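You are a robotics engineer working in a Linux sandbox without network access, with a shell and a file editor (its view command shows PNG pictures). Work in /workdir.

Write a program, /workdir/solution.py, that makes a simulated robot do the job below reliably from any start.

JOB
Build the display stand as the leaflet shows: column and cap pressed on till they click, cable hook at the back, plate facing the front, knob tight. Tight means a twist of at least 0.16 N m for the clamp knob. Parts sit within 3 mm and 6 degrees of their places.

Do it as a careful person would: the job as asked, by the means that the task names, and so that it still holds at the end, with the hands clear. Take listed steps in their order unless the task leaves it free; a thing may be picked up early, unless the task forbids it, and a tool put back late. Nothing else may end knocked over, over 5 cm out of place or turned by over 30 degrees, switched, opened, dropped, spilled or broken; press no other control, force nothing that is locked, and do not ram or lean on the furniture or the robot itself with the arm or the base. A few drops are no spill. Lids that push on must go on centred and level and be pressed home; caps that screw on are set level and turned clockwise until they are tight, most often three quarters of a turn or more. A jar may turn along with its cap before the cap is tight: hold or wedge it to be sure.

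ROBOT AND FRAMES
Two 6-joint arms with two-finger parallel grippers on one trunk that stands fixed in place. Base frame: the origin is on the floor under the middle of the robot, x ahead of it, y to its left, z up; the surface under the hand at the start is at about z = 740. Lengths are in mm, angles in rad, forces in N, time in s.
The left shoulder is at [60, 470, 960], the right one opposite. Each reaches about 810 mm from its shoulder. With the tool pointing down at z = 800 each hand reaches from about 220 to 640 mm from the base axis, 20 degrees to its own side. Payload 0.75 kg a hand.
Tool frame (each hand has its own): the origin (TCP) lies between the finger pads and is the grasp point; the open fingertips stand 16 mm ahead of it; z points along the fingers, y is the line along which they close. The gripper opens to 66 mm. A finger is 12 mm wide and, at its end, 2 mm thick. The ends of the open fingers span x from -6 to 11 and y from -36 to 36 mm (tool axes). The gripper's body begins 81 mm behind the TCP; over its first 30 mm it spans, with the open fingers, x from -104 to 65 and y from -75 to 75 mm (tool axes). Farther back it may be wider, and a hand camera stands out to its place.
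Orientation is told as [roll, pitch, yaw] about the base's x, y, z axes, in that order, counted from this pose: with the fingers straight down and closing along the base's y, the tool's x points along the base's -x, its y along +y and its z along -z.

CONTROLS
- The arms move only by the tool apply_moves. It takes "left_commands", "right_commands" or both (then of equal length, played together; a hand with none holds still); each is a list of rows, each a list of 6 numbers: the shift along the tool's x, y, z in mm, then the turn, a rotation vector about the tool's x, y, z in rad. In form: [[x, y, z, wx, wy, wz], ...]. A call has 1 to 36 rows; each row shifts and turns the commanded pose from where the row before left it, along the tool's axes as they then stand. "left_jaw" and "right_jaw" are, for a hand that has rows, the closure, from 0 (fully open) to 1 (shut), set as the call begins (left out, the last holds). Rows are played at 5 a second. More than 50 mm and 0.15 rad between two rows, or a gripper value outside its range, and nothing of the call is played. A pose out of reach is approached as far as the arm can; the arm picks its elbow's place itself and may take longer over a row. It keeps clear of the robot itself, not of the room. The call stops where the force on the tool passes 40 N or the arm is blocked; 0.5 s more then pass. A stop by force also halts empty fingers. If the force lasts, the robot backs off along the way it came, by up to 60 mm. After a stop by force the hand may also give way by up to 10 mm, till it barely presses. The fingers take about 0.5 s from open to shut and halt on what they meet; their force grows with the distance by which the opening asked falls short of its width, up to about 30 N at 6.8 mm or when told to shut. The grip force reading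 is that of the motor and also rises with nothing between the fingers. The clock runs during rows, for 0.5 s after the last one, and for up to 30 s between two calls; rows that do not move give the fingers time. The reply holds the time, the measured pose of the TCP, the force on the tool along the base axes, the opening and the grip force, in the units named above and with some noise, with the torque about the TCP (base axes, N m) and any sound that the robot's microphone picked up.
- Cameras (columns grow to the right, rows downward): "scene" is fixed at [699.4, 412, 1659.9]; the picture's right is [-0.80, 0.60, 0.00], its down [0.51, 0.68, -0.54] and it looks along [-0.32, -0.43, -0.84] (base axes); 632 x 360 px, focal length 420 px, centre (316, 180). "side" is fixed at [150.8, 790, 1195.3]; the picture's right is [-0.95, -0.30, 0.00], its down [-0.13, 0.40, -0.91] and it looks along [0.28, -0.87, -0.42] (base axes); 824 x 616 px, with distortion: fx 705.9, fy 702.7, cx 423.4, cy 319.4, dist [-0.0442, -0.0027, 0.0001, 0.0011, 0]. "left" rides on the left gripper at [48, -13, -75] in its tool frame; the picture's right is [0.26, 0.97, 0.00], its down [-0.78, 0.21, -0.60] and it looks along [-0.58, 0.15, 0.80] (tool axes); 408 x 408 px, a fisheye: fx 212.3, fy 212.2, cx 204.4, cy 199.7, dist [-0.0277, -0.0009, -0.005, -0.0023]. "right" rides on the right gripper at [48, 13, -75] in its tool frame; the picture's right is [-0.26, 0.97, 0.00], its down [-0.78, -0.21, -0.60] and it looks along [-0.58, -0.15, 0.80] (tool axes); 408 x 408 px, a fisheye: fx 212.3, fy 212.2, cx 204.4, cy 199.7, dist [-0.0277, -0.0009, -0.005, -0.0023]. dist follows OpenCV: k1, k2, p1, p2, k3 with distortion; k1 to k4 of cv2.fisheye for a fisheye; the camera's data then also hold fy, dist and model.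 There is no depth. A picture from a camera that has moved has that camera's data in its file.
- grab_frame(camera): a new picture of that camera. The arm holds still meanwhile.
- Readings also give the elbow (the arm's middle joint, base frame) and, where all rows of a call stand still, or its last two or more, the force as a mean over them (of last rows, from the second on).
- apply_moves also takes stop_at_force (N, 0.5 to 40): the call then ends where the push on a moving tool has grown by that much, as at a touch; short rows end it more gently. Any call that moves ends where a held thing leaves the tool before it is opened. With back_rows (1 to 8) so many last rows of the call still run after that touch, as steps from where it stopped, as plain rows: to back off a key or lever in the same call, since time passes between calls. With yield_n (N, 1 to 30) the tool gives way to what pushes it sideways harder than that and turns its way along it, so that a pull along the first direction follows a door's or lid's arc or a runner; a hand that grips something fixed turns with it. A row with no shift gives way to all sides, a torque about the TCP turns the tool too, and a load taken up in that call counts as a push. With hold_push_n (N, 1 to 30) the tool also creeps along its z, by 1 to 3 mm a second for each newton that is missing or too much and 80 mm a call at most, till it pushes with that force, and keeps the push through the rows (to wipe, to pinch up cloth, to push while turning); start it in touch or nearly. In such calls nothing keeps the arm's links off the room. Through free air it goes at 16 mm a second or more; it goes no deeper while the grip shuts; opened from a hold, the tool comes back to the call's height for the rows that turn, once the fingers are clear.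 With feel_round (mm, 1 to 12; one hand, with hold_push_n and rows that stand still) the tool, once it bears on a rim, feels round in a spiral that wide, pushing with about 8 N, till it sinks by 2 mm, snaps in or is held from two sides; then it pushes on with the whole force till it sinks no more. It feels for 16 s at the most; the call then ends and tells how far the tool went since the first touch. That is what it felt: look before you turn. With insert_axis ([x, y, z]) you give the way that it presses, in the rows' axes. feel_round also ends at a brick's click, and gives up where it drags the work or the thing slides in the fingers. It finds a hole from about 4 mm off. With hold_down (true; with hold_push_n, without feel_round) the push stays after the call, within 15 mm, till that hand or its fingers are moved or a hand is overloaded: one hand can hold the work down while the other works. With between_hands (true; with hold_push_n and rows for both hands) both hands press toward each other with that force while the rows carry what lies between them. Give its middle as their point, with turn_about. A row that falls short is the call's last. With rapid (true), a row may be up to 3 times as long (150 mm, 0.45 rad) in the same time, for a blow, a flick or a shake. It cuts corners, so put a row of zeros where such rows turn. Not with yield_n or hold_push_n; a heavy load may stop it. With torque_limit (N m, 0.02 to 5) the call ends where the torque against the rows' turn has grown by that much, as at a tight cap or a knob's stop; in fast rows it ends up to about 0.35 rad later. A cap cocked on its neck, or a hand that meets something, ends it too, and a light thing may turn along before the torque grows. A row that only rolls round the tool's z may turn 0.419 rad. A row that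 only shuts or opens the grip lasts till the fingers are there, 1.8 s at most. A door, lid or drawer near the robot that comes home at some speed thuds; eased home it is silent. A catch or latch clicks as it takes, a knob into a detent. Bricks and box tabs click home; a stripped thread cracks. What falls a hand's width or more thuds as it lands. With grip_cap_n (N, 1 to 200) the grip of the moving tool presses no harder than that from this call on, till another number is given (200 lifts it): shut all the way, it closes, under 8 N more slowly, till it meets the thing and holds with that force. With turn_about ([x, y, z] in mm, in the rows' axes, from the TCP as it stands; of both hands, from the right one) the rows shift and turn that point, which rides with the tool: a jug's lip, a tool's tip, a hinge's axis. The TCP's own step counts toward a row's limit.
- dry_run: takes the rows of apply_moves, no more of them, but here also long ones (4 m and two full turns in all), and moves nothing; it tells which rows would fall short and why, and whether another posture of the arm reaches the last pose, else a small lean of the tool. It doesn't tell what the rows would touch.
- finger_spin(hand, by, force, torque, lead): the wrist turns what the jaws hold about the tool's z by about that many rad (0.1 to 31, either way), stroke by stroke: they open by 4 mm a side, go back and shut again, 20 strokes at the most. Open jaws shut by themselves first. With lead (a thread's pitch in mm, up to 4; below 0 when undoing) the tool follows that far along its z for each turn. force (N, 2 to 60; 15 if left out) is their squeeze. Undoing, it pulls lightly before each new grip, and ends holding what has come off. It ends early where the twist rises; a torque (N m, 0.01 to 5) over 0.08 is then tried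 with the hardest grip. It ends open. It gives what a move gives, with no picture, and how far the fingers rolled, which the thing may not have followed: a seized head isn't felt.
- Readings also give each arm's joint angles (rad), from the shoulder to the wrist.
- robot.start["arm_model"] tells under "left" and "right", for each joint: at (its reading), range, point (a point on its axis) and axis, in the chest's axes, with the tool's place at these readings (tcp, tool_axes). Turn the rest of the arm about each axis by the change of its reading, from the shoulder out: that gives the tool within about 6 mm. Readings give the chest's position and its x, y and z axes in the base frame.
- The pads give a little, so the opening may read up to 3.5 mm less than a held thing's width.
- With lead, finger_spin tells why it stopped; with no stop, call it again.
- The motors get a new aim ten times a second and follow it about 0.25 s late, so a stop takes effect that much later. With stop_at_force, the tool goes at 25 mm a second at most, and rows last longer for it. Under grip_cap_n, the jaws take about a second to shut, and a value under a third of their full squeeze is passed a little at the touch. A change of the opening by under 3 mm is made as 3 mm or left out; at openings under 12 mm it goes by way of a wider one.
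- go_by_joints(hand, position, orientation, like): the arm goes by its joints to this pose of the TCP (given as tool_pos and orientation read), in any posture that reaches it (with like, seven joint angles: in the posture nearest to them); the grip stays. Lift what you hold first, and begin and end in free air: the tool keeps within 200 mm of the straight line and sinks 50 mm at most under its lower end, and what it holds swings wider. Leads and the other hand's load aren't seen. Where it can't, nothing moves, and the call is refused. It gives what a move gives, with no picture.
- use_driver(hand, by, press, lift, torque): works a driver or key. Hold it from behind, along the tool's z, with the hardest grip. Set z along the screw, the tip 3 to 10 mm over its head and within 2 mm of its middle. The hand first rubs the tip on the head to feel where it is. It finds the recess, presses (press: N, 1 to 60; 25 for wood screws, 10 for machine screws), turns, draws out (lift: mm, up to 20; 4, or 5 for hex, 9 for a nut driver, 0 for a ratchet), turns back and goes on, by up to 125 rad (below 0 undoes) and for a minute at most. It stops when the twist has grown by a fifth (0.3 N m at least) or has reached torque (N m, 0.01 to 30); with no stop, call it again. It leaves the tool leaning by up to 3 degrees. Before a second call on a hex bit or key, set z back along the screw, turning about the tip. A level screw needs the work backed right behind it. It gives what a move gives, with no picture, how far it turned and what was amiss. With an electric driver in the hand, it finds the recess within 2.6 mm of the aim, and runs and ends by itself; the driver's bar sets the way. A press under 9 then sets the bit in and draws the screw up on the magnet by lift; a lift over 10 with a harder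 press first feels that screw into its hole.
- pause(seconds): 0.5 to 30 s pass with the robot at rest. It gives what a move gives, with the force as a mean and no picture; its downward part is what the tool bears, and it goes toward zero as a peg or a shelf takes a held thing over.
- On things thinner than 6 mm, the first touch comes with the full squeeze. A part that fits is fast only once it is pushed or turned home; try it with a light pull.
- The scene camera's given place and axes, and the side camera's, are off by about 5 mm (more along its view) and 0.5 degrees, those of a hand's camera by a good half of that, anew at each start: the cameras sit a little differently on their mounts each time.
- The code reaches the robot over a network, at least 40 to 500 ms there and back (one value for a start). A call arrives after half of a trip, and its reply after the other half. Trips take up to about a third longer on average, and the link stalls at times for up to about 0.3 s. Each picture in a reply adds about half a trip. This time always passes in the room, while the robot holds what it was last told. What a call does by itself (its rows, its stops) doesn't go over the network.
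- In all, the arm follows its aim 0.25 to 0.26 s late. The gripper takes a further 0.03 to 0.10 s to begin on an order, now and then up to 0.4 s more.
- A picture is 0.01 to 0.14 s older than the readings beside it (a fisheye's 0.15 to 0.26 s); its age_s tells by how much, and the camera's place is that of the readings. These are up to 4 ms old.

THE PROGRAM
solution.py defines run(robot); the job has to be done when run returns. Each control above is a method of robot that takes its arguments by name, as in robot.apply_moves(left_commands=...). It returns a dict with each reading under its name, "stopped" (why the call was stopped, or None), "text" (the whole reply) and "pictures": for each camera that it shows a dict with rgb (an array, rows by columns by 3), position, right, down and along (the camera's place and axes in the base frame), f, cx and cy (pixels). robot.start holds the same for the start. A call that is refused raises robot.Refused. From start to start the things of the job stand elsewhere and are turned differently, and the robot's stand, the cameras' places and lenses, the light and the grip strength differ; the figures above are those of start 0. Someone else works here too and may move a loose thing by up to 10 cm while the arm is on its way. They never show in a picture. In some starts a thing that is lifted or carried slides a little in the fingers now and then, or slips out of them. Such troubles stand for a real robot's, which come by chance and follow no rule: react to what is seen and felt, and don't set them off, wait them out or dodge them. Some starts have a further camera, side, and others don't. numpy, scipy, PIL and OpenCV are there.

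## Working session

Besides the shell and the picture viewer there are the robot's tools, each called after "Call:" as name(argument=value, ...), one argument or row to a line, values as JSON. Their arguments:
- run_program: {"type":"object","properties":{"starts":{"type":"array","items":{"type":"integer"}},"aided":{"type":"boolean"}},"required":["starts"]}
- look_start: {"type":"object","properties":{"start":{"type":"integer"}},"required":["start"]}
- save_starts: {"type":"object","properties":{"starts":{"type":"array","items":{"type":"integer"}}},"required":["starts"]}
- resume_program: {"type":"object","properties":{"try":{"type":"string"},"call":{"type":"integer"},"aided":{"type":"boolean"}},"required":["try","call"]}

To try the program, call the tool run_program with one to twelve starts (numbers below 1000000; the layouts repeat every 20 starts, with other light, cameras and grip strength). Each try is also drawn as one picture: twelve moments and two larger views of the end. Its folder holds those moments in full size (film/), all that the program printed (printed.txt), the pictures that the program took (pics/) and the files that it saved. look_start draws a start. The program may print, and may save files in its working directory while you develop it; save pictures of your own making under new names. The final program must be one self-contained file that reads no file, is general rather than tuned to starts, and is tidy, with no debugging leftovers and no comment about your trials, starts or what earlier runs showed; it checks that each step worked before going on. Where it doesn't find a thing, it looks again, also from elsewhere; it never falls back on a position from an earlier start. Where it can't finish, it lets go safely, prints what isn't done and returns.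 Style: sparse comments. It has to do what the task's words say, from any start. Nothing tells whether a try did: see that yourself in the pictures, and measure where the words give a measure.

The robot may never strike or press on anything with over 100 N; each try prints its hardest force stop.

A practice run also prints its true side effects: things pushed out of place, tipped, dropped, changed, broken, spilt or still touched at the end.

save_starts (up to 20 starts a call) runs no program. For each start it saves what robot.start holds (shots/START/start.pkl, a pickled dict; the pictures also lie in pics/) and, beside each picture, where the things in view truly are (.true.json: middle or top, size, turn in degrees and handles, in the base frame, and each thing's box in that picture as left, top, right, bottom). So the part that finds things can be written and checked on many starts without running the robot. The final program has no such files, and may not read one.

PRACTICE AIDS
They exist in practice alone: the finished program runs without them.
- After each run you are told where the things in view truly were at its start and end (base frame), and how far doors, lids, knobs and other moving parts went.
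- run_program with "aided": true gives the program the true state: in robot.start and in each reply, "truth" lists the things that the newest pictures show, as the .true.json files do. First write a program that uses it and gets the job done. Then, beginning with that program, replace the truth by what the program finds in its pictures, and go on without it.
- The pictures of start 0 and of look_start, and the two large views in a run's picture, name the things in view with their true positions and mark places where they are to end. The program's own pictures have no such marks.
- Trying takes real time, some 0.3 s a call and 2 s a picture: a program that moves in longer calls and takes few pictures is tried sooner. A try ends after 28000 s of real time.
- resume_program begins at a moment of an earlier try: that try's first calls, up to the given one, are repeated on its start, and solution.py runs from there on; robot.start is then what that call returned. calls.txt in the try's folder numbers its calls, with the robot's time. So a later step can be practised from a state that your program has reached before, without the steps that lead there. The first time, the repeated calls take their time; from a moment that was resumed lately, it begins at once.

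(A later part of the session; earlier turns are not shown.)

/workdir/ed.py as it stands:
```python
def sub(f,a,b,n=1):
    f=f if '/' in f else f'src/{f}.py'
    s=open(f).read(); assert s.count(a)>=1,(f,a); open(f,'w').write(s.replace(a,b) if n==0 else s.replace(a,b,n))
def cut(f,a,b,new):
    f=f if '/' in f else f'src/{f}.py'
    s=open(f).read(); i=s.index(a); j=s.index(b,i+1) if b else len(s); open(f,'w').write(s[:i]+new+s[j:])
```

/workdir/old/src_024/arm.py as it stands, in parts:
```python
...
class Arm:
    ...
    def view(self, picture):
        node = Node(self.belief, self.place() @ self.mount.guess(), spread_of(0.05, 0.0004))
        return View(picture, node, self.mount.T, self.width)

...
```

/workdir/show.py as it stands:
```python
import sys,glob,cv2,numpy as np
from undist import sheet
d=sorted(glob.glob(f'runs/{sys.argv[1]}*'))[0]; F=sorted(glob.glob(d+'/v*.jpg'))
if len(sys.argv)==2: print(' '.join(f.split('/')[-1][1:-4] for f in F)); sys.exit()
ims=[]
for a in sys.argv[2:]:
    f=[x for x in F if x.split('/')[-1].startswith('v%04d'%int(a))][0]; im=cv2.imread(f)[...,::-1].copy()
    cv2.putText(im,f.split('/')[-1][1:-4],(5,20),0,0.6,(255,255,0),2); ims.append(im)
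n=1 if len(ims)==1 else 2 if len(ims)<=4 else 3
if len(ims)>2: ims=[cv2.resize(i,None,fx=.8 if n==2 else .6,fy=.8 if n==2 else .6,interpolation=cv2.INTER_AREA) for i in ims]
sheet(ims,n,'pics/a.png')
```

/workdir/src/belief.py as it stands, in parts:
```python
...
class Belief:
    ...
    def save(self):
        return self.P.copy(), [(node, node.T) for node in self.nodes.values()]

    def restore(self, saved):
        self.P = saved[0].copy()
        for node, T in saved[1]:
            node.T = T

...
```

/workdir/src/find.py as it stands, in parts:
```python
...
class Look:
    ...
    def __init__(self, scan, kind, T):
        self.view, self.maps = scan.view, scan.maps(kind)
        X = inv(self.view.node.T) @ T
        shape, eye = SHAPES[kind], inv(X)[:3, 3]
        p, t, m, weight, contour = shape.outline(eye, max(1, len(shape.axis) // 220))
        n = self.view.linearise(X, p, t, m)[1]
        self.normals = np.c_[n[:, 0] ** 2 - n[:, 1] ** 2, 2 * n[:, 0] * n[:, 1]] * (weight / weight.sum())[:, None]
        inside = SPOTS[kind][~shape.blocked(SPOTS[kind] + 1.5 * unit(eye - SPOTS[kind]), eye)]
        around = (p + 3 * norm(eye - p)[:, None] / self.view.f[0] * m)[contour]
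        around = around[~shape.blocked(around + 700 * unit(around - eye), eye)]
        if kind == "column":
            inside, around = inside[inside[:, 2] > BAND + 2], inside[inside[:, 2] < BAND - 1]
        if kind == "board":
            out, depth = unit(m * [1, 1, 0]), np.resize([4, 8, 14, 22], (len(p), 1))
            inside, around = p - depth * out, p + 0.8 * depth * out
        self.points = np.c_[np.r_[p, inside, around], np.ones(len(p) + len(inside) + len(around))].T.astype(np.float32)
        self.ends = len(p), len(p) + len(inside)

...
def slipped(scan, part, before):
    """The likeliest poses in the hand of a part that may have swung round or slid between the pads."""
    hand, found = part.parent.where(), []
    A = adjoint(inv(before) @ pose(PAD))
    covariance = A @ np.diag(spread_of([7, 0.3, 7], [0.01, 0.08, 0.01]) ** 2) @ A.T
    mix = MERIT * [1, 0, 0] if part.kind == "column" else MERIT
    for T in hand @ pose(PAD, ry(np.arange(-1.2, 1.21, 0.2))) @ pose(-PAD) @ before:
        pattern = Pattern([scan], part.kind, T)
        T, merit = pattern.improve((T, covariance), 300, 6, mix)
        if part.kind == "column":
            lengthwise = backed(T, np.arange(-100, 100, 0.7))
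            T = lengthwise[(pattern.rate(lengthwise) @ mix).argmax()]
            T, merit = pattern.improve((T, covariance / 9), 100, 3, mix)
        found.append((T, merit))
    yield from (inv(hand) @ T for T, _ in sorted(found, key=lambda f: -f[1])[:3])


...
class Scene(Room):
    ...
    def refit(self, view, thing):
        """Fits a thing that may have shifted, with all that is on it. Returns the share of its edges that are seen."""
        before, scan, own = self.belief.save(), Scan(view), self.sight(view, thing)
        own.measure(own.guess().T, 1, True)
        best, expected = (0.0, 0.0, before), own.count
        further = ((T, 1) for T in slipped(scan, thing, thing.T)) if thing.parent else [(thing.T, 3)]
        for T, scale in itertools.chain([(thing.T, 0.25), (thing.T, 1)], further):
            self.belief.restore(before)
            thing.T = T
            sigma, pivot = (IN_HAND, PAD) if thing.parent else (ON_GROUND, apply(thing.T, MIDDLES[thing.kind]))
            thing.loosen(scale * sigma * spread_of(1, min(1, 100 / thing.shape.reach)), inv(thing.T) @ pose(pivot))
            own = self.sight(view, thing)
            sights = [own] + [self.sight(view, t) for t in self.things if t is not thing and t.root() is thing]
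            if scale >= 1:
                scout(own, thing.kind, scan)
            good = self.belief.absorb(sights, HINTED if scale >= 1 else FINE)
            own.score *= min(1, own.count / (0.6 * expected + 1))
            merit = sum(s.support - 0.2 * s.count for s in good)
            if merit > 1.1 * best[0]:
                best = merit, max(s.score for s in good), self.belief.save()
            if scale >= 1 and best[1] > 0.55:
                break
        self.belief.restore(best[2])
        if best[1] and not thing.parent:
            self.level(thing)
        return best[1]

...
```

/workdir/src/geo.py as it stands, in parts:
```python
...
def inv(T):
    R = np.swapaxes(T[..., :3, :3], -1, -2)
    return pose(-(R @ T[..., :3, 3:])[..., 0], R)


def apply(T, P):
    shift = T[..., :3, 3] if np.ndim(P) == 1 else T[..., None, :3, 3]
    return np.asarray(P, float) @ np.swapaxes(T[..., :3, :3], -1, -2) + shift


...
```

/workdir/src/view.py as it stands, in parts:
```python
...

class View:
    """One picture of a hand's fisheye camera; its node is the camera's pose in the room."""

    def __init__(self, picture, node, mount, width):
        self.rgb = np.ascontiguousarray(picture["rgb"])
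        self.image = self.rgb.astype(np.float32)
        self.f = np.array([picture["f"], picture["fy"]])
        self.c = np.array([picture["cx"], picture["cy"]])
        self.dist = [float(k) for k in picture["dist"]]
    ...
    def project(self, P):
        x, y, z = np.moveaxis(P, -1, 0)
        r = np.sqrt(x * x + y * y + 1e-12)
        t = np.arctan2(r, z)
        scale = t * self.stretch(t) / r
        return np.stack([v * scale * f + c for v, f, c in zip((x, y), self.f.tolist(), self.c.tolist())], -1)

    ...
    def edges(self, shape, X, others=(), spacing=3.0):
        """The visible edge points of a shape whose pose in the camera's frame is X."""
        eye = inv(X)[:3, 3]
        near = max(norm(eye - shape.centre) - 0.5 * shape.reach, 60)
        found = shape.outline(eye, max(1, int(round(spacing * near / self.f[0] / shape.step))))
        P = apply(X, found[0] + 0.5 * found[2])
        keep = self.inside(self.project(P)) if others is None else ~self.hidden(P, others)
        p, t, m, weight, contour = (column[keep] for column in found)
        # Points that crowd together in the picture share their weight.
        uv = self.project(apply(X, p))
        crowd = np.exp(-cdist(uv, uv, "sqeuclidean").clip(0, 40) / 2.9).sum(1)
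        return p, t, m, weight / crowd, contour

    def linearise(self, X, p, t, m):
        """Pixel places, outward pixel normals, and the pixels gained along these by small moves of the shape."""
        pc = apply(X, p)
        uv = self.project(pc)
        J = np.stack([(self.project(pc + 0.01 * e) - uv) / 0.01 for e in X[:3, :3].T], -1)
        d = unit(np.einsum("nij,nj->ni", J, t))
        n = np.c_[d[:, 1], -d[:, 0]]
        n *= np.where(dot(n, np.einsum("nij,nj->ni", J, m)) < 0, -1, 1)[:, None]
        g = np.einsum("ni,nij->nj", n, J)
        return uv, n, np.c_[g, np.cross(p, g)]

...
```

```bash
cd /workdir; python3 - <<'E'
from ed import *
cut('view','''        # Points that crowd together''','''    def linearise''','''        return p, t, m, weight / crowding(self.project(apply(X, p))), contour

''')
sub('view','''class View:''','''def crowding(uv):
    """How many of the points fall on about the same pixels as each of them."""
    return np.exp(-cdist(uv, uv, "sqeuclidean").clip(0, 40) / 2.9).sum(1)


class View:''')
sub('find','''        n = self.view.linearise(X, p, t, m)[1]
''','''        uv, n, _ = self.view.linearise(X, p, t, m)
        weight = weight / crowding(uv)
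''')
cut('find','''        further = ((T, 1)''','''            self.belief.restore(before)
            thing.T = T''','''        first = thing.T

        def starts():
            yield from ((first, 0.25, 1.0), (first, 1, 1.1))
            if best[1] < 0.55:
                yield from [(T, 1, 1.25) for T in slipped(scan, thing, first)] if thing.parent else [(first, 3, 1.2)]

        for T, scale, handicap in starts():
''')
cut('find','''            merit = sum(s.support - 0.2''','''        self.belief.restore(best[2])''','''            merit = sum(s.support - 0.2 * s.count for s in good) / handicap
            if merit > best[0]:
                best = merit, max(s.score for s in good), self.belief.save()
''')
sub('find','np.arange(-1.2, 1.21, 0.2)','np.arange(-1.6, 1.61, 0.2)')
sub('find','''    yield from (inv(hand) @ T for T, _ in sorted(found, key=lambda f: -f[1])[:3])''','''    return [inv(hand) @ T for T, _ in sorted(found, key=lambda f: -f[1])[:6]]''')
E
sed -n '/def refit/,/def choose_fit/p' src/find.py; time python3 t46.py > o1.txt; grep -v "^    score" o1.txt | paste - - ; grep -A9 -E "^(9|15|24|8) " o1.txt
```

```text
    def refit(self, view, thing):
        """Fits a thing that may have shifted, with all that is on it. Returns the share of its edges that are seen."""
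        before, scan, own = self.belief.save(), Scan(view), self.sight(view, thing)
        own.measure(own.guess().T, 1, True)
        best, expected = (0.0, 0.0, before), own.count
        first = thing.T

        def starts():
            yield from ((first, 0.25, 1.0), (first, 1, 1.1))
            if best[1] < 0.55:
                yield from [(T, 1, 1.25) for T in slipped(scan, thing, first)] if thing.parent else [(first, 3, 1.2)]

        for T, scale, handicap in starts():
            self.belief.restore(before)
            thing.T = T
            sigma, pivot = (IN_HAND, PAD) if thing.parent else (ON_GROUND, apply(thing.T, MIDDLES[thing.kind]))
            thing.loosen(scale * sigma * spread_of(1, min(1, 100 / thing.shape.reach)), inv(thing.T) @ pose(pivot))
            own = self.sight(view, thing)
            sights = [own] + [self.sight(view, t) for t in self.things if t is not thing and t.root() is thing]
            if scale >= 1:
                scout(own, thing.kind, scan)
            good = self.belief.absorb(sights, HINTED if scale >= 1 else FINE)
            own.score *= min(1, own.count / (0.6 * expected + 1))
            merit = sum(s.support - 0.2 * s.count for s in good) / handicap
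            if merit > best[0]:
                best = merit, max(s.score for s in good), self.belief.save()
        self.belief.restore(best[2])
        if best[1] and not thing.parent:
            self.level(thing)
        return best[1]

    def choose_fit(self, view, thing, poses):
0 028_start22 243 washer logged [1.7 -0.0 1.4 0.3 -10.8 -0.7]	  -> 0.69 [2.3 -0.2 2.6 -0.2 -12.7 -0.4]
1 028_start30 208 spacer logged [3.6 0.1 1.8 0.3 -9.7 0.2]	  -> 0.62 [3.7 0.1 1.8 0.2 -9.8 0.3]
2 028_start35 117 boot logged [-0.1 -7.3 -6.2 -23.6 -0.2 0.1]	  -> 0.61 [0.1 0.5 0.0 -0.9 -0.2 0.2]
3 028_start35 124 boot logged [-0.0 5.4 11.9 6.7 0.3 0.4]	  -> 0.58 [-0.1 0.8 6.7 -5.5 0.2 0.2]
4 028_start37 149 spacer logged [1.5 0.4 -10.5 0.1 2.2 0.0]	  -> 0.54 [1.3 0.3 -10.3 0.4 2.0 -0.1]
5 028_start38 63 column logged [34.0 -1.0 2.4 -1.1 -16.6 0.2]	  -> 0.77 [31.7 0.7 -44.1 0.2 -7.2 0.1]
6 029_start40 62 boot logged [6.1 -0.2 -6.0 0.2 -22.6 -0.7]	  -> 0.59 [-1.2 0.1 0.0 0.3 -1.1 -0.6]
7 029_start40 68 boot logged [-3.6 0.1 8.3 -0.0 4.6 0.0]	  -> 0.7 [-1.5 0.0 5.2 -0.0 -2.6 -0.1]
8 029_start43 169 spacer logged [-6.0 -0.4 3.2 0.1 66.9 0.6]	  -> 0.53 [0.2 -0.1 -0.2 -0.0 0.0 -0.1]
9 029_start43 215 spacer logged [16.9 0.4 16.0 0.2 -87.1 0.6]	  -> 0.55 [-13.9 0.2 18.7 -0.8 89.7 -1.6]
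10 029_start44 91 boot logged [-22.7 -0.1 -1.9 0.0 -14.7 -0.0]	  -> 0.46 [0.0 -0.0 -0.1 0.1 0.0 -0.0]
11 029_start44 286 clip logged [8.4 0.0 -11.3 -0.6 -37.2 0.1]	  -> 0.47 [0.4 0.0 0.0 -0.1 -0.1 0.1]
12 029_start46 100 clip logged [5.5 0.2 -13.1 -0.2 -37.3 0.1]	  -> 0.53 [-0.2 0.0 -0.0 -0.0 0.4 0.0]
13 029_start47 103 boot logged [-0.2 0.8 2.3 -8.1 0.2 0.2]	  -> 0.75 [-0.1 0.7 2.1 -9.7 0.1 0.1]
14 029_start47 125 boot logged [0.7 15.2 2.5 -13.9 0.0 0.5]	  -> 0.55 [0.0 0.0 -0.0 -0.0 0.1 0.1]
15 029_start47 128 boot logged [-0.7 -14.1 -6.0 14.2 0.3 0.3]	  -> 0.65 [-0.7 -14.1 -6.0 14.2 0.4 0.5]
16 029_start47 132 boot logged [0.1 -7.3 -6.9 -23.5 0.1 -0.2]	  -> 0.59 [-0.0 -0.0 -0.2 -0.2 0.0 -0.1]
17 029_start47 196 clip logged [5.1 0.1 -11.8 0.3 -38.3 -0.3]	  -> 0.49 [-2.4 0.1 1.1 0.2 1.1 -0.1]
18 029_start52 130 boot logged [12.8 0.2 -11.9 0.2 -39.6 0.1]	  -> 0.6 [-0.1 0.0 0.1 0.2 -0.8 -0.0]
19 029_start53 177 boot logged [-0.1 0.5 -0.8 13.1 -0.4 -0.0]	  -> 0.63 [-0.1 1.1 -1.0 9.8 -0.4 0.2]
20 029_start53 298 clip logged [-1.0 0.1 -0.7 -1.1 8.9 0.3]	  -> 0.52 [-0.4 -0.4 2.2 -1.3 6.7 -0.5]
21 029_start58 56 column logged [10.3 0.3 5.4 0.4 -2.4 -1.3]	  -> 0.63 [10.1 0.1 5.4 0.4 -2.3 -0.7]
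22 029_start58 100 boot logged [-16.9 0.4 -7.0 0.1 40.9 -0.6]	  -> 0.54 [0.4 0.2 0.2 0.4 3.6 0.2]
23 029_start58 212 clip logged [-27.0 -0.5 -2.7 0.0 -13.6 -0.0]	  -> 0.54 [0.2 0.0 -0.1 0.1 0.0 -0.1]
24 029_start58 340 clip logged [18.6 0.5 -4.7 0.2 18.6 -0.4]	  -> 0.56 [22.5 0.0 -4.5 -0.3 18.8 0.4]
8 029_start43 169 spacer logged [-6.0 -0.4 3.2 0.1 66.9 0.6]
    score 0.53 count 276 support 148 merit 93 [0.2 -0.1 -0.2 -0.0 0.0 -0.1]
    score 0.55 count 278 support 153 merit 98 [0.6 -0.3 -1.5 -0.6 -0.8 -0.1]
    score 0.48 count 81 support 40 merit 24 [-6.2 -0.1 3.4 0.0 66.9 0.2]
    score 0.56 count 277 support 157 merit 102 [0.7 -0.4 -1.6 -0.6 -0.8 -0.2]
    score 0.57 count 275 support 157 merit 102 [0.7 -0.4 -1.8 -0.7 -0.8 -0.2]
    score 0.54 count 277 support 152 merit 97 [0.7 -0.3 -1.6 -0.6 -0.8 0.1]
    score 0.63 count 103 support 67 merit 46 [-15.9 0.1 14.9 0.3 80.8 0.4]
    score 0.48 count 123 support 60 merit 35 [-19.9 0.1 19.8 0.1 92.9 0.3]
  -> 0.53 [0.2 -0.1 -0.2 -0.0 0.0 -0.1]
9 029_start43 215 spacer logged [16.9 0.4 16.0 0.2 -87.1 0.6]
    score 0.25 count 153 support 39 merit 9 [0.0 0.0 0.0 0.0 0.0 0.0]
    score 0.45 count 154 support 71 merit 40 [3.2 -0.1 4.6 -0.7 -3.3 0.3]
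    score 0.55 count 257 support 144 merit 93 [-13.9 0.2 19.1 -1.0 90.2 -1.6]
    score 0.55 count 256 support 143 merit 92 [21.2 0.1 18.9 -1.4 -89.7 1.4]
    score 0.55 count 256 support 143 merit 92 [21.1 0.1 19.0 -1.4 -89.7 1.4]
    score 0.55 count 264 support 148 merit 95 [-13.9 0.2 18.7 -0.8 89.7 -1.6]
    score 0.52 count 148 support 78 merit 49 [3.9 -0.8 4.6 -0.9 -3.6 0.9]
    score 0.59 count 95 support 58 merit 39 [3.1 -0.6 0.2 -1.4 8.3 -0.3]
  -> 0.55 [-13.9 0.2 18.7 -0.8 89.7 -1.6]
--
15 029_start47 128 boot logged [-0.7 -14.1 -6.0 14.2 0.3 0.3]
    score 0.29 count 92 support 28 merit 9 [0.0 0.0 0.0 0.0 0.0 0.0]
    score 0.34 count 87 support 31 merit 13 [0.0 1.1 -0.8 -0.5 0.5 0.1]
    score 0.64 count 213 support 138 merit 96 [-0.6 -14.1 -6.0 14.1 0.2 -0.0]
    score 0.58 count 79 support 47 merit 31 [0.3 25.6 -1.0 -1.8 0.1 -0.2]
    score 0.65 count 213 support 140 merit 98 [-0.7 -14.1 -6.0 14.2 0.4 0.5]
    score 0.62 count 77 support 49 merit 34 [-0.1 20.9 -4.5 -10.8 0.4 0.1]
    score 0.62 count 77 support 49 merit 34 [0.0 20.3 -4.4 -10.8 0.3 0.1]
    score 0.60 count 212 support 129 merit 87 [-0.3 -13.5 -6.2 14.2 -0.0 -0.4]
  -> 0.65 [-0.7 -14.1 -6.0 14.2 0.4 0.5]
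--
24 029_start58 340 clip logged [18.6 0.5 -4.7 0.2 18.6 -0.4]
    score 0.26 count 61 support 17 merit 5 [0.0 0.0 0.0 0.0 0.0 0.0]
    score 0.50 count 58 support 31 merit 19 [-1.7 0.0 4.7 -0.1 0.6 -0.0]
    score 0.69 count 62 support 45 merit 32 [-27.2 -0.0 -0.0 0.3 -5.4 -0.6]
    score 0.53 count 64 support 35 merit 23 [-17.7 0.0 2.2 -0.2 -2.2 0.2]
    score 0.56 count 218 support 123 merit 79 [22.5 0.0 -4.5 -0.3 18.8 0.4]
    score 0.58 count 65 support 40 merit 27 [-17.4 0.1 3.8 -0.0 1.7 -0.0]
    score 0.40 count 134 support 55 merit 28 [-15.1 0.3 -4.7 0.2 -23.5 -0.3]
    score 0.29 count 208 support 62 merit 21 [-3.5 0.1 2.3 0.1 -36.8 0.2]
  -> 0.56 [22.5 0.0 -4.5 -0.3 18.8 0.4]
real	1m7.716s
user	1m2.073s
sys	0m3.263s
```

```bash
cd /workdir; for s in 40 43 44 45 46 47 49 51 52 53 56 58; do echo "== $s: $(grep -c . runs/029_start$s/calls.txt) calls"; grep -n -E "^Trouble|thud|stopped|STOPPED|Giving" runs/029_start$s/printed.txt | cut -c1-130 | head -14; done
```

```text
== 40: 432 calls
199:Trouble: the spacer is not where it was.
266:[177]    >> stopped in row 2 (right hand): it sank and bears again, or is held from two sides; the commanded pose is now the m
373:[252]    >> stopped in row 2 (left hand): it sank and bears again, or is held from two sides; the commanded pose is now the me
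475:[334]    >> stopped in row 16 (right hand): the torque grew by the amount asked; the commanded pose is now the measured one
476:[334]     roll 4.50 to -0.44 twist -0.23 w 28.8 stopped in row 16 (right hand): the torque grew by the amount asked; the comma
525:[377]    >> stopped in row 16 (right hand): the torque grew by the amount asked; the commanded pose is now the measured one
526:[377]     roll 4.50 to -0.42 twist -0.26 w 28.8 stopped in row 16 (right hand): the torque grew by the amount asked; the comma
576:[421]    >> stopped in row 16 (right hand): the torque grew by the amount asked; the commanded pose is now the measured one
577:[421]     roll 4.50 to -0.43 twist -0.37 w 28.8 stopped in row 16 (right hand): the torque grew by the amount asked; the comma
== 43: 509 calls
80:[58]    >> stopped in row 8 (left hand): the held thing left the tool; the commanded pose is now the measured one
81:Trouble: the column slipped out of the fingers.
236:Trouble: the spacer has shifted in the fingers.
266:Trouble: the spacer has shifted in the fingers.
309:Trouble: the spacer has shifted in the fingers.
450:[315]    >> stopped in row 2 (right hand): it sank and bears again, or is held from two sides; the commanded pose is now the m
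497:[347]    >> stopped in row 2 (right hand): it sank and bears again, or is held from two sides; the commanded pose is now the m
509:Trouble: no free way for the right arm.
534:[369]    >> stopped in row 2 (left hand): it sank and bears again, or is held from two sides; the commanded pose is now the me
639:[451]    >> stopped in row 16 (right hand): the torque grew by the amount asked; the commanded pose is now the measured one
640:[451]     roll 4.50 to -0.49 twist -0.17 w 28.9 stopped in row 16 (right hand): the torque grew by the amount asked; the comma
693:[498]    >> stopped in row 16 (right hand): the torque grew by the amount asked; the commanded pose is now the measured one
694:[498]     roll 4.50 to -0.43 twist -0.24 w 28.9 stopped in row 16 (right hand): the torque grew by the amount asked; the comma
== 44: 291 calls
131:Trouble: the boot has shifted in the fingers.
195:[132]    >> stopped in row 2 (left hand): it sank and bears again, or is held from two sides; the commanded pose is now the me
198:[134]    >> stopped in row 13 (left hand): the force on the tool passed its limit at 40 N (the readings are from after the sto
199:Trouble: the left hand met something.
232:Trouble: the boot is not on its post.
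298:[215]    >> heard: thud
304:Trouble: the fingers did not shut on the boot.
317:Trouble: the boot is not on its post.
401:Trouble: the clip has shifted in the fingers.
404:Trouble: the clip can neither be installed nor put down.
406:Trouble: the clip can neither be installed nor put down.
408:Trouble: the clip can neither be installed nor put down.
410:Trouble: the clip can neither be installed nor put down.
411:STOPPED: too many troubles
== 45: 471 calls
458:[325]    >> stopped in row 2 (left hand): it sank and bears again, or is held from two sides; the commanded pose is now the me
565:[409]    >> stopped in row 15 (right hand): the torque grew by the amount asked; the commanded pose is now the measured one
566:[409]     roll 4.50 to -0.58 twist -0.06 w 29.4 stopped in row 15 (right hand): the torque grew by the amount asked; the comma
621:[458]    >> stopped in row 15 (right hand): the torque grew by the amount asked; the commanded pose is now the measured one
622:[458]     roll 4.50 to -0.56 twist -0.16 w 29.4 stopped in row 15 (right hand): the torque grew by the amount asked; the comma
== 46: 110 calls
149:Trouble: the clip has shifted in the fingers.
152:Trouble: the clip can neither be installed nor put down.
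154:Trouble: the clip can neither be installed nor put down.
156:Trouble: the clip can neither be installed nor put down.
158:Trouble: the clip can neither be installed nor put down.
160:Trouble: the clip can neither be installed nor put down.
162:Trouble: the clip can neither be installed nor put down.
164:Trouble: the clip can neither be installed nor put down.
166:Trouble: the clip can neither be installed nor put down.
168:Trouble: the clip can neither be installed nor put down.
169:STOPPED: too many troubles
== 47: 202 calls
153:Trouble: the boot has shifted in the fingers.
184:Trouble: the boot has shifted in the fingers.
191:Trouble: the boot has shifted in the fingers.
199:Trouble: the boot has shifted in the fingers.
288:Trouble: the clip can neither be installed nor put down.
291:Trouble: the clip can neither be installed nor put down.
293:Trouble: the clip can neither be installed nor put down.
295:Trouble: the clip can neither be installed nor put down.
297:Trouble: the clip can neither be installed nor put down.
299:Trouble: the clip can neither be installed nor put down.
300:STOPPED: too many troubles
== 49: 429 calls
151:[71]    >> heard: thud
262:[121]    >> stopped in row 8 (left hand): the held thing left the tool; the commanded pose is now the measured one
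263:Trouble: the spacer slipped out of the fingers.
281:Trouble: the spacer is not on its post.
533:[248]    >> stopped in row 2 (right hand): it sank and bears again, or is held from two sides; the commanded pose is now the m
634:[294]    >> stopped in row 2 (right hand): it sank and bears again, or is held from two sides; the commanded pose is now the m
811:[376]    >> stopped in row 14 (right hand): the torque grew by the amount asked; the commanded pose is now the measured one
812:[376]     roll 4.50 to -0.70 twist -0.15 w 30.5 stopped in row 14 (right hand): the torque grew by the amount asked; the comma
891:[417]    >> stopped in row 18 (right hand): the torque grew by the amount asked; the commanded pose is now the measured one
892:[417]     roll 4.50 to -0.27 twist -0.23 w 28.7 stopped in row 18 (right hand): the torque grew by the amount asked; the comma
== 51: 503 calls
133:[95]    >> heard: thud
340:Trouble: the fingers did not get round the plate.
358:Trouble: the fingers did not get round the plate.
373:Trouble: the fingers did not get round the plate.
391:Trouble: the fingers did not get round the plate.
407:Trouble: the fingers did not get round the plate.
425:Trouble: the fingers did not get round the plate.
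490:[365]    >> stopped in row 2 (left hand): it sank and bears again, or is held from two sides; the commanded pose is now the me
529:[393]    >> stopped in row 2 (right hand): it sank and bears again, or is held from two sides; the commanded pose is now the m
595:[448]    >> stopped in row 14 (right hand): the torque grew by the amount asked; the commanded pose is now the measured one
596:[448]     roll 4.50 to -0.74 twist -0.3 w 30.7 stopped in row 14 (right hand): the torque grew by the amount asked; the comman
644:[490]    >> stopped in row 17 (right hand): the torque grew by the amount asked; the commanded pose is now the measured one
645:[490]     roll 4.50 to -0.37 twist -0.26 w 28.7 stopped in row 17 (right hand): the torque grew by the amount asked; the comma
== 52: 416 calls
82:[57]    >> heard: thud
83:[57]    >> stopped in row 9 (left hand): the held thing left the tool; the commanded pose is now the measured one
84:Trouble: the column slipped out of the fingers.
98:Trouble: the column is not on its post.
153:[107]    >> stopped in row 2 (left hand): it sank and bears again, or is held from two sides; the commanded pose is now the me
193:Trouble: the boot has shifted.
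200:Trouble: the boot is not where it was.
211:Trouble: the boot is not where it was.
326:Trouble: the boot is not on its post.
393:Trouble: the boot is not on its post.
463:Trouble: the boot is not on its post.
532:Trouble: the boot is not on its post.
535:Giving up: the boot was not found. Not done: boot, clip, spacer, spacer, arm, washer, plate, cap, knob.
== 53: 597 calls
201:Trouble: the boot does not go onto its place.
265:[176]    >> stopped in row 2 (left hand): it sank and bears again, or is held from two sides; the commanded pose is now the me
269:Trouble: the boot does not go onto its place.
447:[297]    >> stopped in row 2 (right hand): it sank and bears again, or is held from two sides; the commanded pose is now the m
454:Trouble: the clip has shifted in the fingers.
516:[340]    >> stopped in row 2 (right hand): it sank and bears again, or is held from two sides; the commanded pose is now the m
785:[530]    >> stopped in row 2 (right hand): it sank and bears again, or is held from two sides; the commanded pose is now the m
852:[586]    >> stopped in row 15 (right hand): the torque grew by the amount asked; the commanded pose is now the measured one
853:[586]     roll 4.50 to -0.59 twist -0.08 w 29.6 stopped in row 15 (right hand): the torque grew by the amount asked; the comma
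== 56: 434 calls
195:[141]    >> heard: thud
235:[164]    >> stopped in row 2 (left hand): it sank and bears again, or is held from two sides; the commanded pose is now the me
389:[269]    >> stopped in row 2 (right hand): it sank and bears again, or is held from two sides; the commanded pose is now the m
433:[298]    >> stopped in row 2 (right hand): it sank and bears again, or is held from two sides; the commanded pose is now the m
530:[375]    >> stopped in row 16 (right hand): the torque grew by the amount asked; the commanded pose is now the measured one
531:[375]     roll 4.50 to -0.52 twist -0.28 w 28.8 stopped in row 16 (right hand): the torque grew by the amount asked; the comma
584:[422]    >> stopped in row 16 (right hand): the torque grew by the amount asked; the commanded pose is now the measured one
585:[422]     roll 4.50 to -0.45 twist -0.18 w 29.1 stopped in row 16 (right hand): the torque grew by the amount asked; the comma
== 58: 403 calls
161:Trouble: the fingers did not shut on the boot.
168:Trouble: the boot is not where it was.
176:Trouble: the boot is not where it was.
184:Trouble: the boot is not where it was.
192:Trouble: the boot is not where it was.
295:Trouble: the clip has shifted in the fingers.
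373:Trouble: the clip does not go onto its place.
423:Trouble: the foot is not where it was.
486:Trouble: the clip has shifted in the fingers.
576:Trouble: the spacer has shifted.
577:STOPPED: too many troubles
```

```bash
cd /workdir; sed -n 150,275p runs/029_start53/printed.txt | grep -v " learn " | cut -c1-150
```

```text
[110]     refit boot 0.56 moved [0.0 -0.4 0.3 0.1 0.1 -0.0]
[110]     refit foot 0.51 moved [-0.4 -0.5 0.1 0.0 0.0 0.3]
[110]      on seat [-3.1 -1.8 218.1 0.1 0.5 0.0]
[112]     settle 0.7 in 2 calls [-0.0 0.1 -0.9 -0.2 0.1 -0.0]
[115]     refit boot 0.56 moved [0.0 -0.1 -0.0 -0.9 0.0 0.0]
[115]     refit foot 0.62 moved [0.5 0.1 -0.1 0.0 -0.1 0.0]
[115]      on seat [-3.1 0.5 212.3 -0.3 -0.1 0.4]
[118]     settle 0.5 in 3 calls [-0.5 -0.3 -0.8 -0.2 -0.5 -0.1]
[121]     refit boot 0.57 moved [0.0 -0.1 -0.0 -1.0 -0.0 -0.0]
[121]     refit foot 0.66 moved [0.1 -0.0 0.0 0.0 0.0 -0.0]
[121]      on seat [-2.3 -0.6 211.8 -0.5 0.1 0.2]
[122]     settle 0.6 in 1 calls [-0.9 0.1 -0.6 -0.4 0.3 -0.2]
[125]     refit boot 0.57 moved [0.0 -0.5 0.1 -1.2 -0.1 -0.0]
[125]     refit foot 0.60 moved [-0.1 0.2 0.0 -0.0 0.0 -0.0]
[125]      on seat [-2.1 1.4 217.1 0.0 -0.2 0.0]
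[128]     settle 1.4 in 3 calls [1.1 1.1 1.4 0.1 -0.1 -0.1]
[129]     refit boot 0.60 moved [0.0 -0.0 0.0 -0.1 -0.0 -0.0]
[129]     refit foot 0.68 moved [0.2 0.0 -0.0 -0.0 -0.0 -0.1]
[129]      on seat [-2.9 -0.0 206.5 -0.0 -0.3 0.1]
[129]     settle 1.1 in 0 calls [0.8 0.9 1.3 0.2 0.0 -0.3]
[130]     refit boot 0.58 moved [0.0 -0.2 0.1 -0.1 -0.0 -0.0]
[130]     refit foot 0.68 moved [0.2 -0.1 -0.0 -0.0 0.0 -0.0]
[130]      on seat [-2.9 -0.2 206.6 -0.1 -0.4 0.1]
[130]     settle 1.0 in 0 calls [0.8 0.8 1.1 0.2 0.1 -0.3]
[131]     refit boot 0.58 moved [0.0 -0.1 0.0 -0.0 -0.0 -0.0]
[131]     refit foot 0.68 moved [0.0 -0.0 0.0 0.0 0.0 -0.0]
[131]      on seat [-3.0 -0.4 206.7 -0.1 -0.4 0.1]
[131]     settle 1.0 in 0 calls [0.9 0.9 0.9 0.3 0.1 -0.4]
[132]     refit boot 0.58 moved [0.0 -0.1 0.0 0.0 0.0 0.0]
[132]     refit foot 0.69 moved [-0.1 0.0 0.0 -0.0 0.0 0.0]
[132]      on seat [-3.1 -0.5 206.8 -0.1 -0.4 0.1]
[132]     settle 1.2 in 0 calls [0.9 1.1 0.8 0.3 0.1 -0.3]
[133]     refit boot 0.58 moved [0.0 0.0 -0.0 -0.0 -0.0 -0.0]
[133]     refit foot 0.68 moved [0.0 -0.1 0.0 -0.0 0.0 0.1]
[133]      on seat [-3.1 -0.5 206.8 -0.2 -0.4 0.0]
[135]     settle 0.7 in 2 calls [0.8 0.2 1.2 0.3 0.2 -0.4]
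Trouble: the boot does not go onto its place.
[138] == boot real 1089 sim 266
[138]   install boot left low 84 entry 200 tilt 40
[140]     refit boot 0.57 moved [-0.0 -0.1 -0.0 -0.8 -0.0 0.0]
[140]     refit foot 0.63 moved [0.1 -0.0 0.0 0.0 0.0 -0.0]
[140]      on seat [-1.7 -0.4 211.1 -1.1 -0.3 0.0]
[142]     settle 1.1 in 2 calls [-0.5 0.1 -1.8 -0.4 -0.4 0.0]
[143]     refit boot 0.58 moved [-0.0 -0.1 -0.0 -0.1 -0.0 -0.0]
[143]     refit foot 0.69 moved [0.2 -0.0 0.0 -0.0 -0.0 -0.0]
[143]      on seat [-2.3 -1.4 209.8 0.4 0.3 0.3]
[146]     settle 1.5 in 3 calls [0.8 -1.3 -0.3 -0.1 0.3 0.2]
[149]     refit boot 0.55 moved [0.0 0.2 0.2 -0.6 -0.0 0.0]
[149]     refit foot 0.65 moved [-0.0 -0.2 0.0 -0.0 0.0 0.1]
[149]      on seat [-3.4 2.3 214.0 0.6 -0.0 0.0]
[150]     settle 1.0 in 1 calls [-1.0 0.3 -0.5 -0.2 -0.8 -0.2]
[153]     refit boot 0.55 moved [-0.0 0.3 0.0 -0.3 -0.0 0.0]
[153]     refit foot 0.65 moved [0.0 -0.1 -0.0 -0.0 -0.0 -0.0]
[153]      on seat [-3.4 1.9 213.2 0.9 0.1 0.4]
[154]     settle 1.0 in 1 calls [-0.6 0.9 -0.2 -0.1 -0.0 0.0]
[155]     refit boot 0.57 moved [-0.0 -0.0 -0.0 -0.1 -0.0 -0.0]
[155]     refit foot 0.71 moved [-0.1 0.3 -0.1 0.0 -0.0 -0.1]
[155]      on seat [-3.0 0.1 208.9 -0.0 0.0 0.2]
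[158]     settle 1.7 in 3 calls [-2.3 0.3 -1.0 -0.2 -0.3 0.2]
[161]     refit boot 0.56 moved [-0.0 0.1 -0.1 -0.5 0.0 0.0]
[161]     refit foot 0.70 moved [-0.3 -0.2 0.0 0.0 0.0 0.1]
[161]      on seat [0.9 -1.2 211.9 0.1 -0.6 -0.1]
[164]     settle 1.3 in 3 calls [0.4 1.5 0.3 0.5 0.5 -0.3]
[165]     refit boot 0.54 moved [-0.0 0.0 -0.0 -0.1 0.0 0.1]
[165]     refit foot 0.72 moved [0.3 0.0 0.0 -0.0 -0.0 0.1]
[165]      on seat [-3.0 -0.5 207.5 -0.6 -0.7 -0.1]
[165]     settle 1.2 in 0 calls [0.4 1.3 0.3 0.6 0.6 -0.4]
[166]     refit boot 0.58 moved [-0.0 0.0 -0.0 -0.0 -0.0 0.0]
[166]     refit foot 0.71 moved [-0.3 -0.2 0.0 -0.0 0.0 0.1]
[166]      on seat [-3.2 -0.3 207.9 -0.6 -0.6 -0.1]
[168]     settle 0.9 in 2 calls [0.6 -0.5 1.1 -0.1 -0.1 -0.2]
[171]     refit boot 0.57 moved [-0.0 0.0 -0.1 -0.8 -0.0 0.0]
[171]     refit foot 0.72 moved [0.4 0.2 -0.0 0.0 -0.0 -0.1]
[171]      on seat [-0.9 2.3 214.9 0.2 -0.2 0.1]
[174]     settle 1.4 in 3 calls [0.7 -0.2 -1.3 0.3 -0.1 -0.6]
[175]     feel
[176]    >> the left tool went since the first touch: [-4.7, 2.2, -6.0]
[176]    >> stopped in row 2 (left hand): it sank and bears again, or is held from two sides; the commanded pose is now the measured one
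[177]     refit boot 0.61 moved [-0.1 0.5 -0.8 13.1 -0.4 -0.0]
[177]      on seat [0.9 -0.7 192.9 14.7 0.7 0.2]
Trouble: the boot does not go onto its place.
[179] == boot real 1385 sim 336
[179]   put (474.7,-23.9,762.0 y-157.5 t0.0)
[181]     refit boot 0.53 moved [-0.2 0.9 -0.6 1.0 -0.1 -0.1]
[181]      on seat [-96.8 -60.3 44.2 1.2 -0.8 18.5]
```

```bash
cd /workdir; sed -n 320,460p runs/029_start51/printed.txt | grep -v " learn " | cut -c1-190
```

```text
[219]      on seat [-1.0 2.7 52.6 0.8 0.7 -0.2]
[220]     settle 0.9 in 1 calls [0.5 0.7 -0.6 0.1 -0.1 0.2]
[222]     refit washer 0.62 moved [0.1 0.0 0.1 -0.2 -0.2 0.0]
[222]      on seat [1.2 -0.2 36.0 -0.4 -0.6 -0.2]
[225]     grip 39 -> 38.9
[225]     withdraw right
[226] == washer real 2009 sim 485
[228]     refit foot 0.78 moved [-0.6 -0.4 -0.1 -0.0 -0.0 0.2]
[228]     seen on post washer 1.00 (70.0,0.2,34.1 y-0.0 t0.2) true[344.0, -42.0, 902.0] y-116 t2 mine[346. -46. 901.]
The washer is on.
[228] == plate real 2020 sim 488
[228]   reach right plate at (534.3,-255.6,787.0 y165.4 t7.9) tilt 8 q [0.43 0.67 1.39 0.01 0.98 0.73] true[514.0, -246.0, 798.0] y-195 t8 mine[ 515. -251.  797.]
[230]     refit plate 0.77 moved [0.1 -0.0 -0.1 -0.1 -0.1 -0.1]
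[232]     refit plate 0.79 moved [-0.1 -0.1 0.1 -0.1 -0.1 0.0]
[232]     settle 2.4 in 0 calls [0.9 1.8 -1.6 -0.3 0.2 0.1]
[240]     settle 6.4 in 7 calls [1.5 2.6 -10.4 -0.7 -0.2 -0.4]
Trouble: the fingers did not get round the plate.
[242]     grip 52 -> 51.5
[242]     withdraw right
[243] == plate real 2141 sim 514
[243]   reach right plate at (534.3,-255.4,787.0 y165.3 t7.7) tilt 8 q [ 0.44  0.67  1.4   0.    0.98 -2.4 ] true[514.0, -246.0, 798.0] y-195 t8 mine[ 515. -250.  797.]
[245]     refit plate 0.66 moved [-0.0 0.4 -0.1 -0.0 0.1 0.1]
[247]     refit plate 0.64 moved [-0.3 -0.1 0.1 -0.0 0.1 0.0]
[248]     settle 2.4 in 1 calls [-1.7 1.6 0.5 -0.3 -0.6 0.1]
[256]     settle 4.1 in 7 calls [-0.9 -3.8 -0.7 0.9 0.1 -0.3]
Trouble: the fingers did not get round the plate.
[258]     grip 52 -> 51.8
[258]     withdraw right
[259] == plate real 2249 sim 542
[259]   reach right plate at (534.5,-255.7,787.1 y165.5 t8.0) tilt 8 q [0.43 0.67 1.4  0.01 0.97 0.73] true[515.0, -246.0, 798.0] y-195 t8 mine[ 515. -251.  797.]
[261]     refit plate 0.63 moved [0.3 -0.1 -0.2 0.0 -0.2 -0.1]
[263]     refit plate 0.77 moved [0.0 -0.2 0.0 -0.3 -0.0 -0.0]
[266]     settle 1.2 in 3 calls [0.5 -0.8 1.8 0.2 0.1 -0.0]
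[274]     settle 6.2 in 7 calls [-3.2 2.4 -10.3 -0.7 -0.8 -0.1]
Trouble: the fingers did not get round the plate.
[276]     grip 51 -> 51.5
[276]     withdraw right
[277] == plate real 2346 sim 573
[277]   reach right plate at (534.4,-255.3,786.8 y165.3 t7.8) tilt 30 q [ 0.53  0.56  1.69 -0.57  0.62  1.3 ] true[515.0, -246.0, 798.0] y-195 t8 mine[ 515. -250.  797.]
[279]     refit plate 0.77 moved [-0.0 0.1 0.3 0.4 0.0 -0.1]
[281]     refit plate 0.72 moved [-0.0 -0.7 0.3 -0.0 0.0 0.2]
[281]     settle 1.1 in 0 calls [1.4 -0.1 1.4 -0.3 0.4 0.2]
[289]     settle 2.7 in 7 calls [-0.5 2.5 -0.8 -0.4 -0.2 0.1]
Trouble: the fingers did not get round the plate.
[291]     grip 53 -> 53.1
[291]     withdraw right
[292] == plate real 2430 sim 595
[292]   reach right plate at (534.3,-254.8,787.6 y165.4 t7.8) tilt 8 q [ 0.44  0.67  1.4   0.    0.98 -2.4 ] true[515.0, -246.0, 798.0] y-195 t8 mine[ 515. -250.  798.]
[294]     refit plate 0.66 moved [-0.4 0.5 -0.3 -0.0 0.1 0.0]
[296]     refit plate 0.64 moved [0.0 0.8 0.1 0.1 0.0 -0.1]
[296]     settle 1.7 in 0 calls [-1.6 -0.7 0.1 -0.2 -0.2 0.2]
[304]     settle 3.8 in 7 calls [3.4 -0.9 -3.6 0.3 0.7 0.1]
Trouble: the fingers did not get round the plate.
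[306]     grip 52 -> 52.1
[306]     withdraw right
[307] == plate real 2511 sim 622
[307]   reach right plate at (534.4,-256.1,787.5 y165.4 t8.0) tilt 31 q [ 0.54  0.57  1.69 -0.58  0.62  1.31] true[515.0, -246.0, 798.0] y-195 t8 mine[ 515. -251.  798.]
[309]     refit plate 0.79 moved [0.3 -0.4 -0.1 0.1 -0.1 -0.1]
[311]     refit plate 0.72 moved [0.1 -0.2 0.0 -0.0 -0.0 0.1]
[311]     settle 2.2 in 0 calls [2.2 0.5 -0.4 -0.3 0.3 -0.3]
[319]     settle 3.0 in 7 calls [-1.3 2.7 -1.6 -0.8 -0.6 -0.0]
Trouble: the fingers did not get round the plate.
[321]     grip 53 -> 53.1
[321]     withdraw right
[322] == plate real 2598 sim 650
[322]   reach right plate at (534.2,-255.4,787.5 y165.3 t7.9) tilt 30 q [ 0.55  0.57  1.69 -0.58  0.63 -1.82] true[515.0, -246.0, 798.0] y-195 t8 mine[ 515. -250.  798.]
[324]     refit plate 0.63 moved [-0.3 0.3 -0.0 -0.0 0.1 0.0]
[326]     refit plate 0.68 moved [0.2 0.7 -0.2 -0.1 0.0 -0.3]
[327]     settle 2.1 in 1 calls [-0.4 -1.1 -2.3 0.2 -0.1 0.0]
[333]     settle 1.3 in 5 calls [1.5 0.4 -0.6 -0.2 0.4 0.5]
[334]     grip 0 -> 25.1
[336]     refit plate 0.70 moved [-0.5 -0.2 0.2 -0.4 -0.0 1.7]
[336]   picked width 25.1 off [-0.7 0.0 1.2 1.0 -0.5 -1.5]
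[336] == plate real 2667 sim 674
[336]   install plate right low 0 entry 40 tilt 24
[338]     refit plate 0.55 moved [-0.1 0.0 0.0 0.1 0.4 0.1]
[338]     refit foot 0.87 moved [-0.3 0.2 -0.1 -0.0 0.0 0.1]
[338]      on seat [-1.0 -0.6 51.0 1.3 0.6 -0.0]
[340]     settle 1.1 in 2 calls [-0.5 0.3 -1.3 -0.6 0.4 0.2]
[342]     refit plate 0.54 moved [0.1 -0.0 -0.1 0.1 -0.0 0.1]
[342]      on seat [1.1 1.6 31.1 0.4 -0.1 -0.2]
[345]     grip 39 -> 38.9
[345]     withdraw right
[346] == plate real 2738 sim 697
```

```bash
cd /workdir; python3 show.py 029_start51 232 247 281 326; sed -n 320,460p runs/029_start51/printed.txt | grep " learn " | cut -c1-190 | head -40
```

```text
[220]         learn r short [-2.  4. -5.  2.  2. -6.] side [-1.  1. -1.  1.  1. -1.] bias [  2. -10.  13.   1. -10.   2.] lag [ 6. 12.  9.  3.  2.  3.]
[227]         learn r short [ -1.   6. -13.   4.   8.  -1.] side [-1. -1.  1.  1. -1. -1.] bias [ 1. -5.  2.  3. -4.  1.] lag [ 6. 12.  8.  3.  2.  3.]
[229]         learn r short [  1.  -8.  16. -11. -11.   3.] side [-1.  1. -1. -1. -1.  1.] bias [  2. -11.  15.  -3. -11.   3.] lag [ 6. 11.  8.  3.  2.  3.]
[231]         learn r short [-2.  1.  4. -8. -5.  2.] side [-1.  1.  1. -1. -1.  1.] bias [  1. -10.  17.  -7. -13.   3.] lag [ 6. 11.  8.  3.  2.  3.]
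[244]         learn r short [ 4.  2. -8. -3.  3.  1.] side [ 0.2  1.  -0.9 -0.4 -1.  -1. ] bias [  1.  -9.  17.  -7. -12.   3.] lag [ 6. 12.  8.  3.  2.  3.]
[246]         learn r short [ 2. -2. -4. -5. -1.  4.] side [-1.   1.   1.  -0.6 -1.  -1. ] bias [  3. -10.  13.  -7. -12.   5.] lag [ 6. 11.  8.  3.  2.  3.]
[248]         learn r short [  0.   5. -12.  -1.   5.  -0.] side [-1.  1. -1.  1.  1. -1.] bias [  3.  -7.   7.  -7. -10.   5.] lag [ 6. 12.  9.  3.  2.  3.]
[251]         learn r short [-6.  3.  3. -5.  0. -3.] side [-1.  1.  1. -1. -1. -1.] bias [ -2.  -6.   9.  -9. -10.   4.] lag [ 6. 12. 10.  3.  2.  3.]
[252]         learn r short [-4.  2.  3. -8.  4.  5.] side [-1.  1. -1. -1.  1.  1.] bias [ -4.  -5.  11. -11.  -9.   5.] lag [ 6. 12.  9.  3.  2.  3.]
[253]         learn r short [-5.  2.  0. -4.  7. -2.] side [-1.  1.  1. -1.  1.  1.] bias [ -6.  -4.  11. -12.  -8.   5.] lag [ 6. 12.  9.  3.  2.  3.]
[254]         learn r short [-5.  1.  1. -6.  6.  2.] side [-1.  -1.   1.   0.4 -1.  -1. ] bias [ -9.  -4.  11. -12.  -6.   5.] lag [ 6. 12.  9.  3.  2.  3.]
[255]         learn r short [-3.  1.  1. -9.  5.  3.] side [-1.  1. -1. -1.  1.  1.] bias [-10.  -4.  12. -14.  -5.   5.] lag [ 6. 12.  9.  3.  2.  3.]
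[256]         learn r short [-6. -2.  6. -3.  0.  0.] side [-1.  -1.   1.   0.8 -1.  -1. ] bias [-13.  -4.  13. -14.  -5.   6.] lag [ 6. 12. 10.  3.  2.  3.]
[260]         learn r short [16. -2. -4.  4. -6. -1.] side [ 0.2  1.  -1.  -0.1 -1.   1. ] bias [-13.  -6.  11. -14.  -7.   5.] lag [ 6. 12. 10.  3.  2.  3.]
[262]         learn r short [ 8. -4. -3.  1. -5.  1.] side [ 1.   1.   1.   1.  -1.  -0.6] bias [ -7.  -8.  10. -14.  -9.   5.] lag [ 7. 12. 10.  3.  2.  3.]
[264]         learn r short [ 6. -5.  1.  2. -5. -0.] side [ 1.  -1.   0.7  1.  -1.  -1. ] bias [ -4. -10.  10. -13. -10.   5.] lag [ 7. 13. 10.  4.  2.  3.]
[265]         learn r short [ 6. -1.  5.  1. -4.  3.] side [ 1.   1.  -1.  -0.3  1.   1. ] bias [ -1. -10.  12. -13. -12.   6.] lag [ 7. 13.  9.  4.  2.  3.]
[266]         learn r short [ 0. -2. -2.  2.  2. -1.] side [ 1. -1.  1.  1. -1. -1.] bias [ -1. -11.  11. -13. -11.   6.] lag [ 7. 13.  9.  4.  2.  3.]
[269]         learn r short [ -1.  18.   6.   1. -12.  -1.] side [-1.  1. -1. -1.  1.  1.] bias [ -2.  -2.  14. -13. -15.   5.] lag [ 7. 14.  9.  4.  2.  3.]
[278]         learn r short [ 2. -2. -9.  2.  8.  5.] side [ 1. -1.  1. -1. -1.  1.] bias [  1.  -3.   7. -11.  -9.   8.] lag [ 7. 15.  9.  3.  2.  3.]
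[280]         learn r short [ 2. -2. -2. -6.  9.  3.] side [-1.  1. -1. -1. -1.  1.] bias [  2.  -5.   6. -14.  -5.  10.] lag [ 7. 14.  9.  4.  2.  3.]
[283]         learn r short [-5. -4.  4. -2.  3.  2.] side [-1.  -1.   1.   0.8 -1.  -1. ] bias [ -1.  -7.   8. -14.  -4.  10.] lag [ 7. 15.  9.  4.  2.  3.]
[284]         learn r short [-5. -1.  0. -1.  5. -6.] side [-1. -1. -1.  1.  1.  1.] bias [ -4.  -7.   8. -14.  -2.   9.] lag [ 8. 15.  9.  4.  2.  3.]
[285]         learn r short [-4.  0.  0. -8.  6.  8.] side [-1.  -1.   1.  -0.4 -1.  -1. ] bias [ -5.  -7.   8. -14.  -1.  11.] lag [ 8. 15.  9.  4.  2.  3.]
[286]         learn r short [-6. -1.  1.  3.  3. -8.] side [-1.  1. -1. -1.  1.  1.] bias [ -8.  -7.   8. -13.  -0.   9.] lag [ 8. 15.  9.  3.  2.  3.]
[287]         learn r short [-4. -2.  4. -8.  1.  5.] side [-1. -1.  1. -1. -1. -1.] bias [-10.  -8.  10. -15.  -0.  10.] lag [ 8. 15.  9.  4.  2.  3.]
[288]         learn r short [-6. -2.  4. -1. -2. -2.] side [-1. -1.  1. -1. -1. -1.] bias [-12.  -8.  11. -15.  -1.   9.] lag [ 8. 15. 10.  4.  2.  3.]
[289]         learn r short [-3.  0.  2.  3.  5. -6.] side [-1.   1.  -1.  -1.   1.   0.7] bias [-13.  -8.  12. -14.   0.   9.] lag [ 8. 15.  9.  4.  2.  3.]
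[293]         learn r short [14. -4. -1.  1. -8. -5.] side [-1.  1. -1.  1.  1. -1.] bias [ -0. -12.  11. -13.  -5.   6.] lag [ 8. 15.  9.  4.  2.  3.]
[295]         learn r short [-1.  1. -4. -1. -1. -3.] side [ 1.  1.  1.  1. -1. -1.] bias [ -1. -11.   8. -14.  -5.   5.] lag [ 8. 15.  9.  4.  2.  3.]
[300]         learn r short [ 1.  4.  8.  5. -0. -2.] side [-1.  1.  1. -1. -1.  1.] bias [ -0.  -9.  13. -12.  -5.   4.] lag [ 8. 15.  9.  3.  2.  3.]
[301]         learn r short [ 2.  5.  5.  3.  2. -3.] side [-1.  1. -1.  1.  1. -1.] bias [  1.  -7.  15. -11.  -5.   4.] lag [ 8. 15.  9.  3.  2.  3.]
[302]         learn r short [ 2.  3.  8.  2. -2. -1.] side [ 1.  1.  1.  1.  1. -1.] bias [  1.  -6.  18. -11.  -5.   3.] lag [ 8. 15.  9.  4.  2.  3.]
[303]         learn r short [ 1.  3.  8.  3. -2.  0.] side [ 1. -1.  1. -1. -1.  1.] bias [  2.  -5.  20. -10.  -5.   3.] lag [ 8. 15. 10.  3.  2.  3.]
[304]         learn r short [ 1.  5.  4.  6.  3. -4.] side [ 1.  1. -1.  1.  1. -1.] bias [ 2. -3. 22. -9. -5.  3.] lag [ 8. 15.  9.  4.  2.  3.]
[308]         learn r short [  0.  -6. -15.  -2.  -3.   0.] side [-1.  1. -1. -1. -1.  1.] bias [  2.  -8.   9. -10.  -6.   3.] lag [ 8. 15. 10.  4.  2.  3.]
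[310]         learn r short [-2.  1. -4. -6.  5.  8.] side [-1.  1. -1. -1. -1.  1.] bias [  1.  -7.   6. -13.  -4.   6.] lag [ 8. 15. 10.  4.  2.  3.]
[313]         learn r short [-4.  2.  3. -1.  3.  0.] side [-1.  1.  1. -1. -1.  1.] bias [ -2.  -7.   8. -13.  -3.   6.] lag [ 8. 15. 10.  4.  2.  3.]
[314]         learn r short [-4.  3.  2. -2.  5.  0.] side [-1.  1. -1.  1.  1. -1.] bias [ -4.  -5.   9. -13.  -1.   7.] lag [ 8. 15. 10.  4.  2.  3.]
[315]         learn r short [-3.  2.  4.  0.  2. -3.] side [-1. -1.  1. -1. -1.  1.] bias [ -6.  -4.  10. -13.  -1.   6.] lag [ 8. 15. 10.  4.  2.  3.]
```

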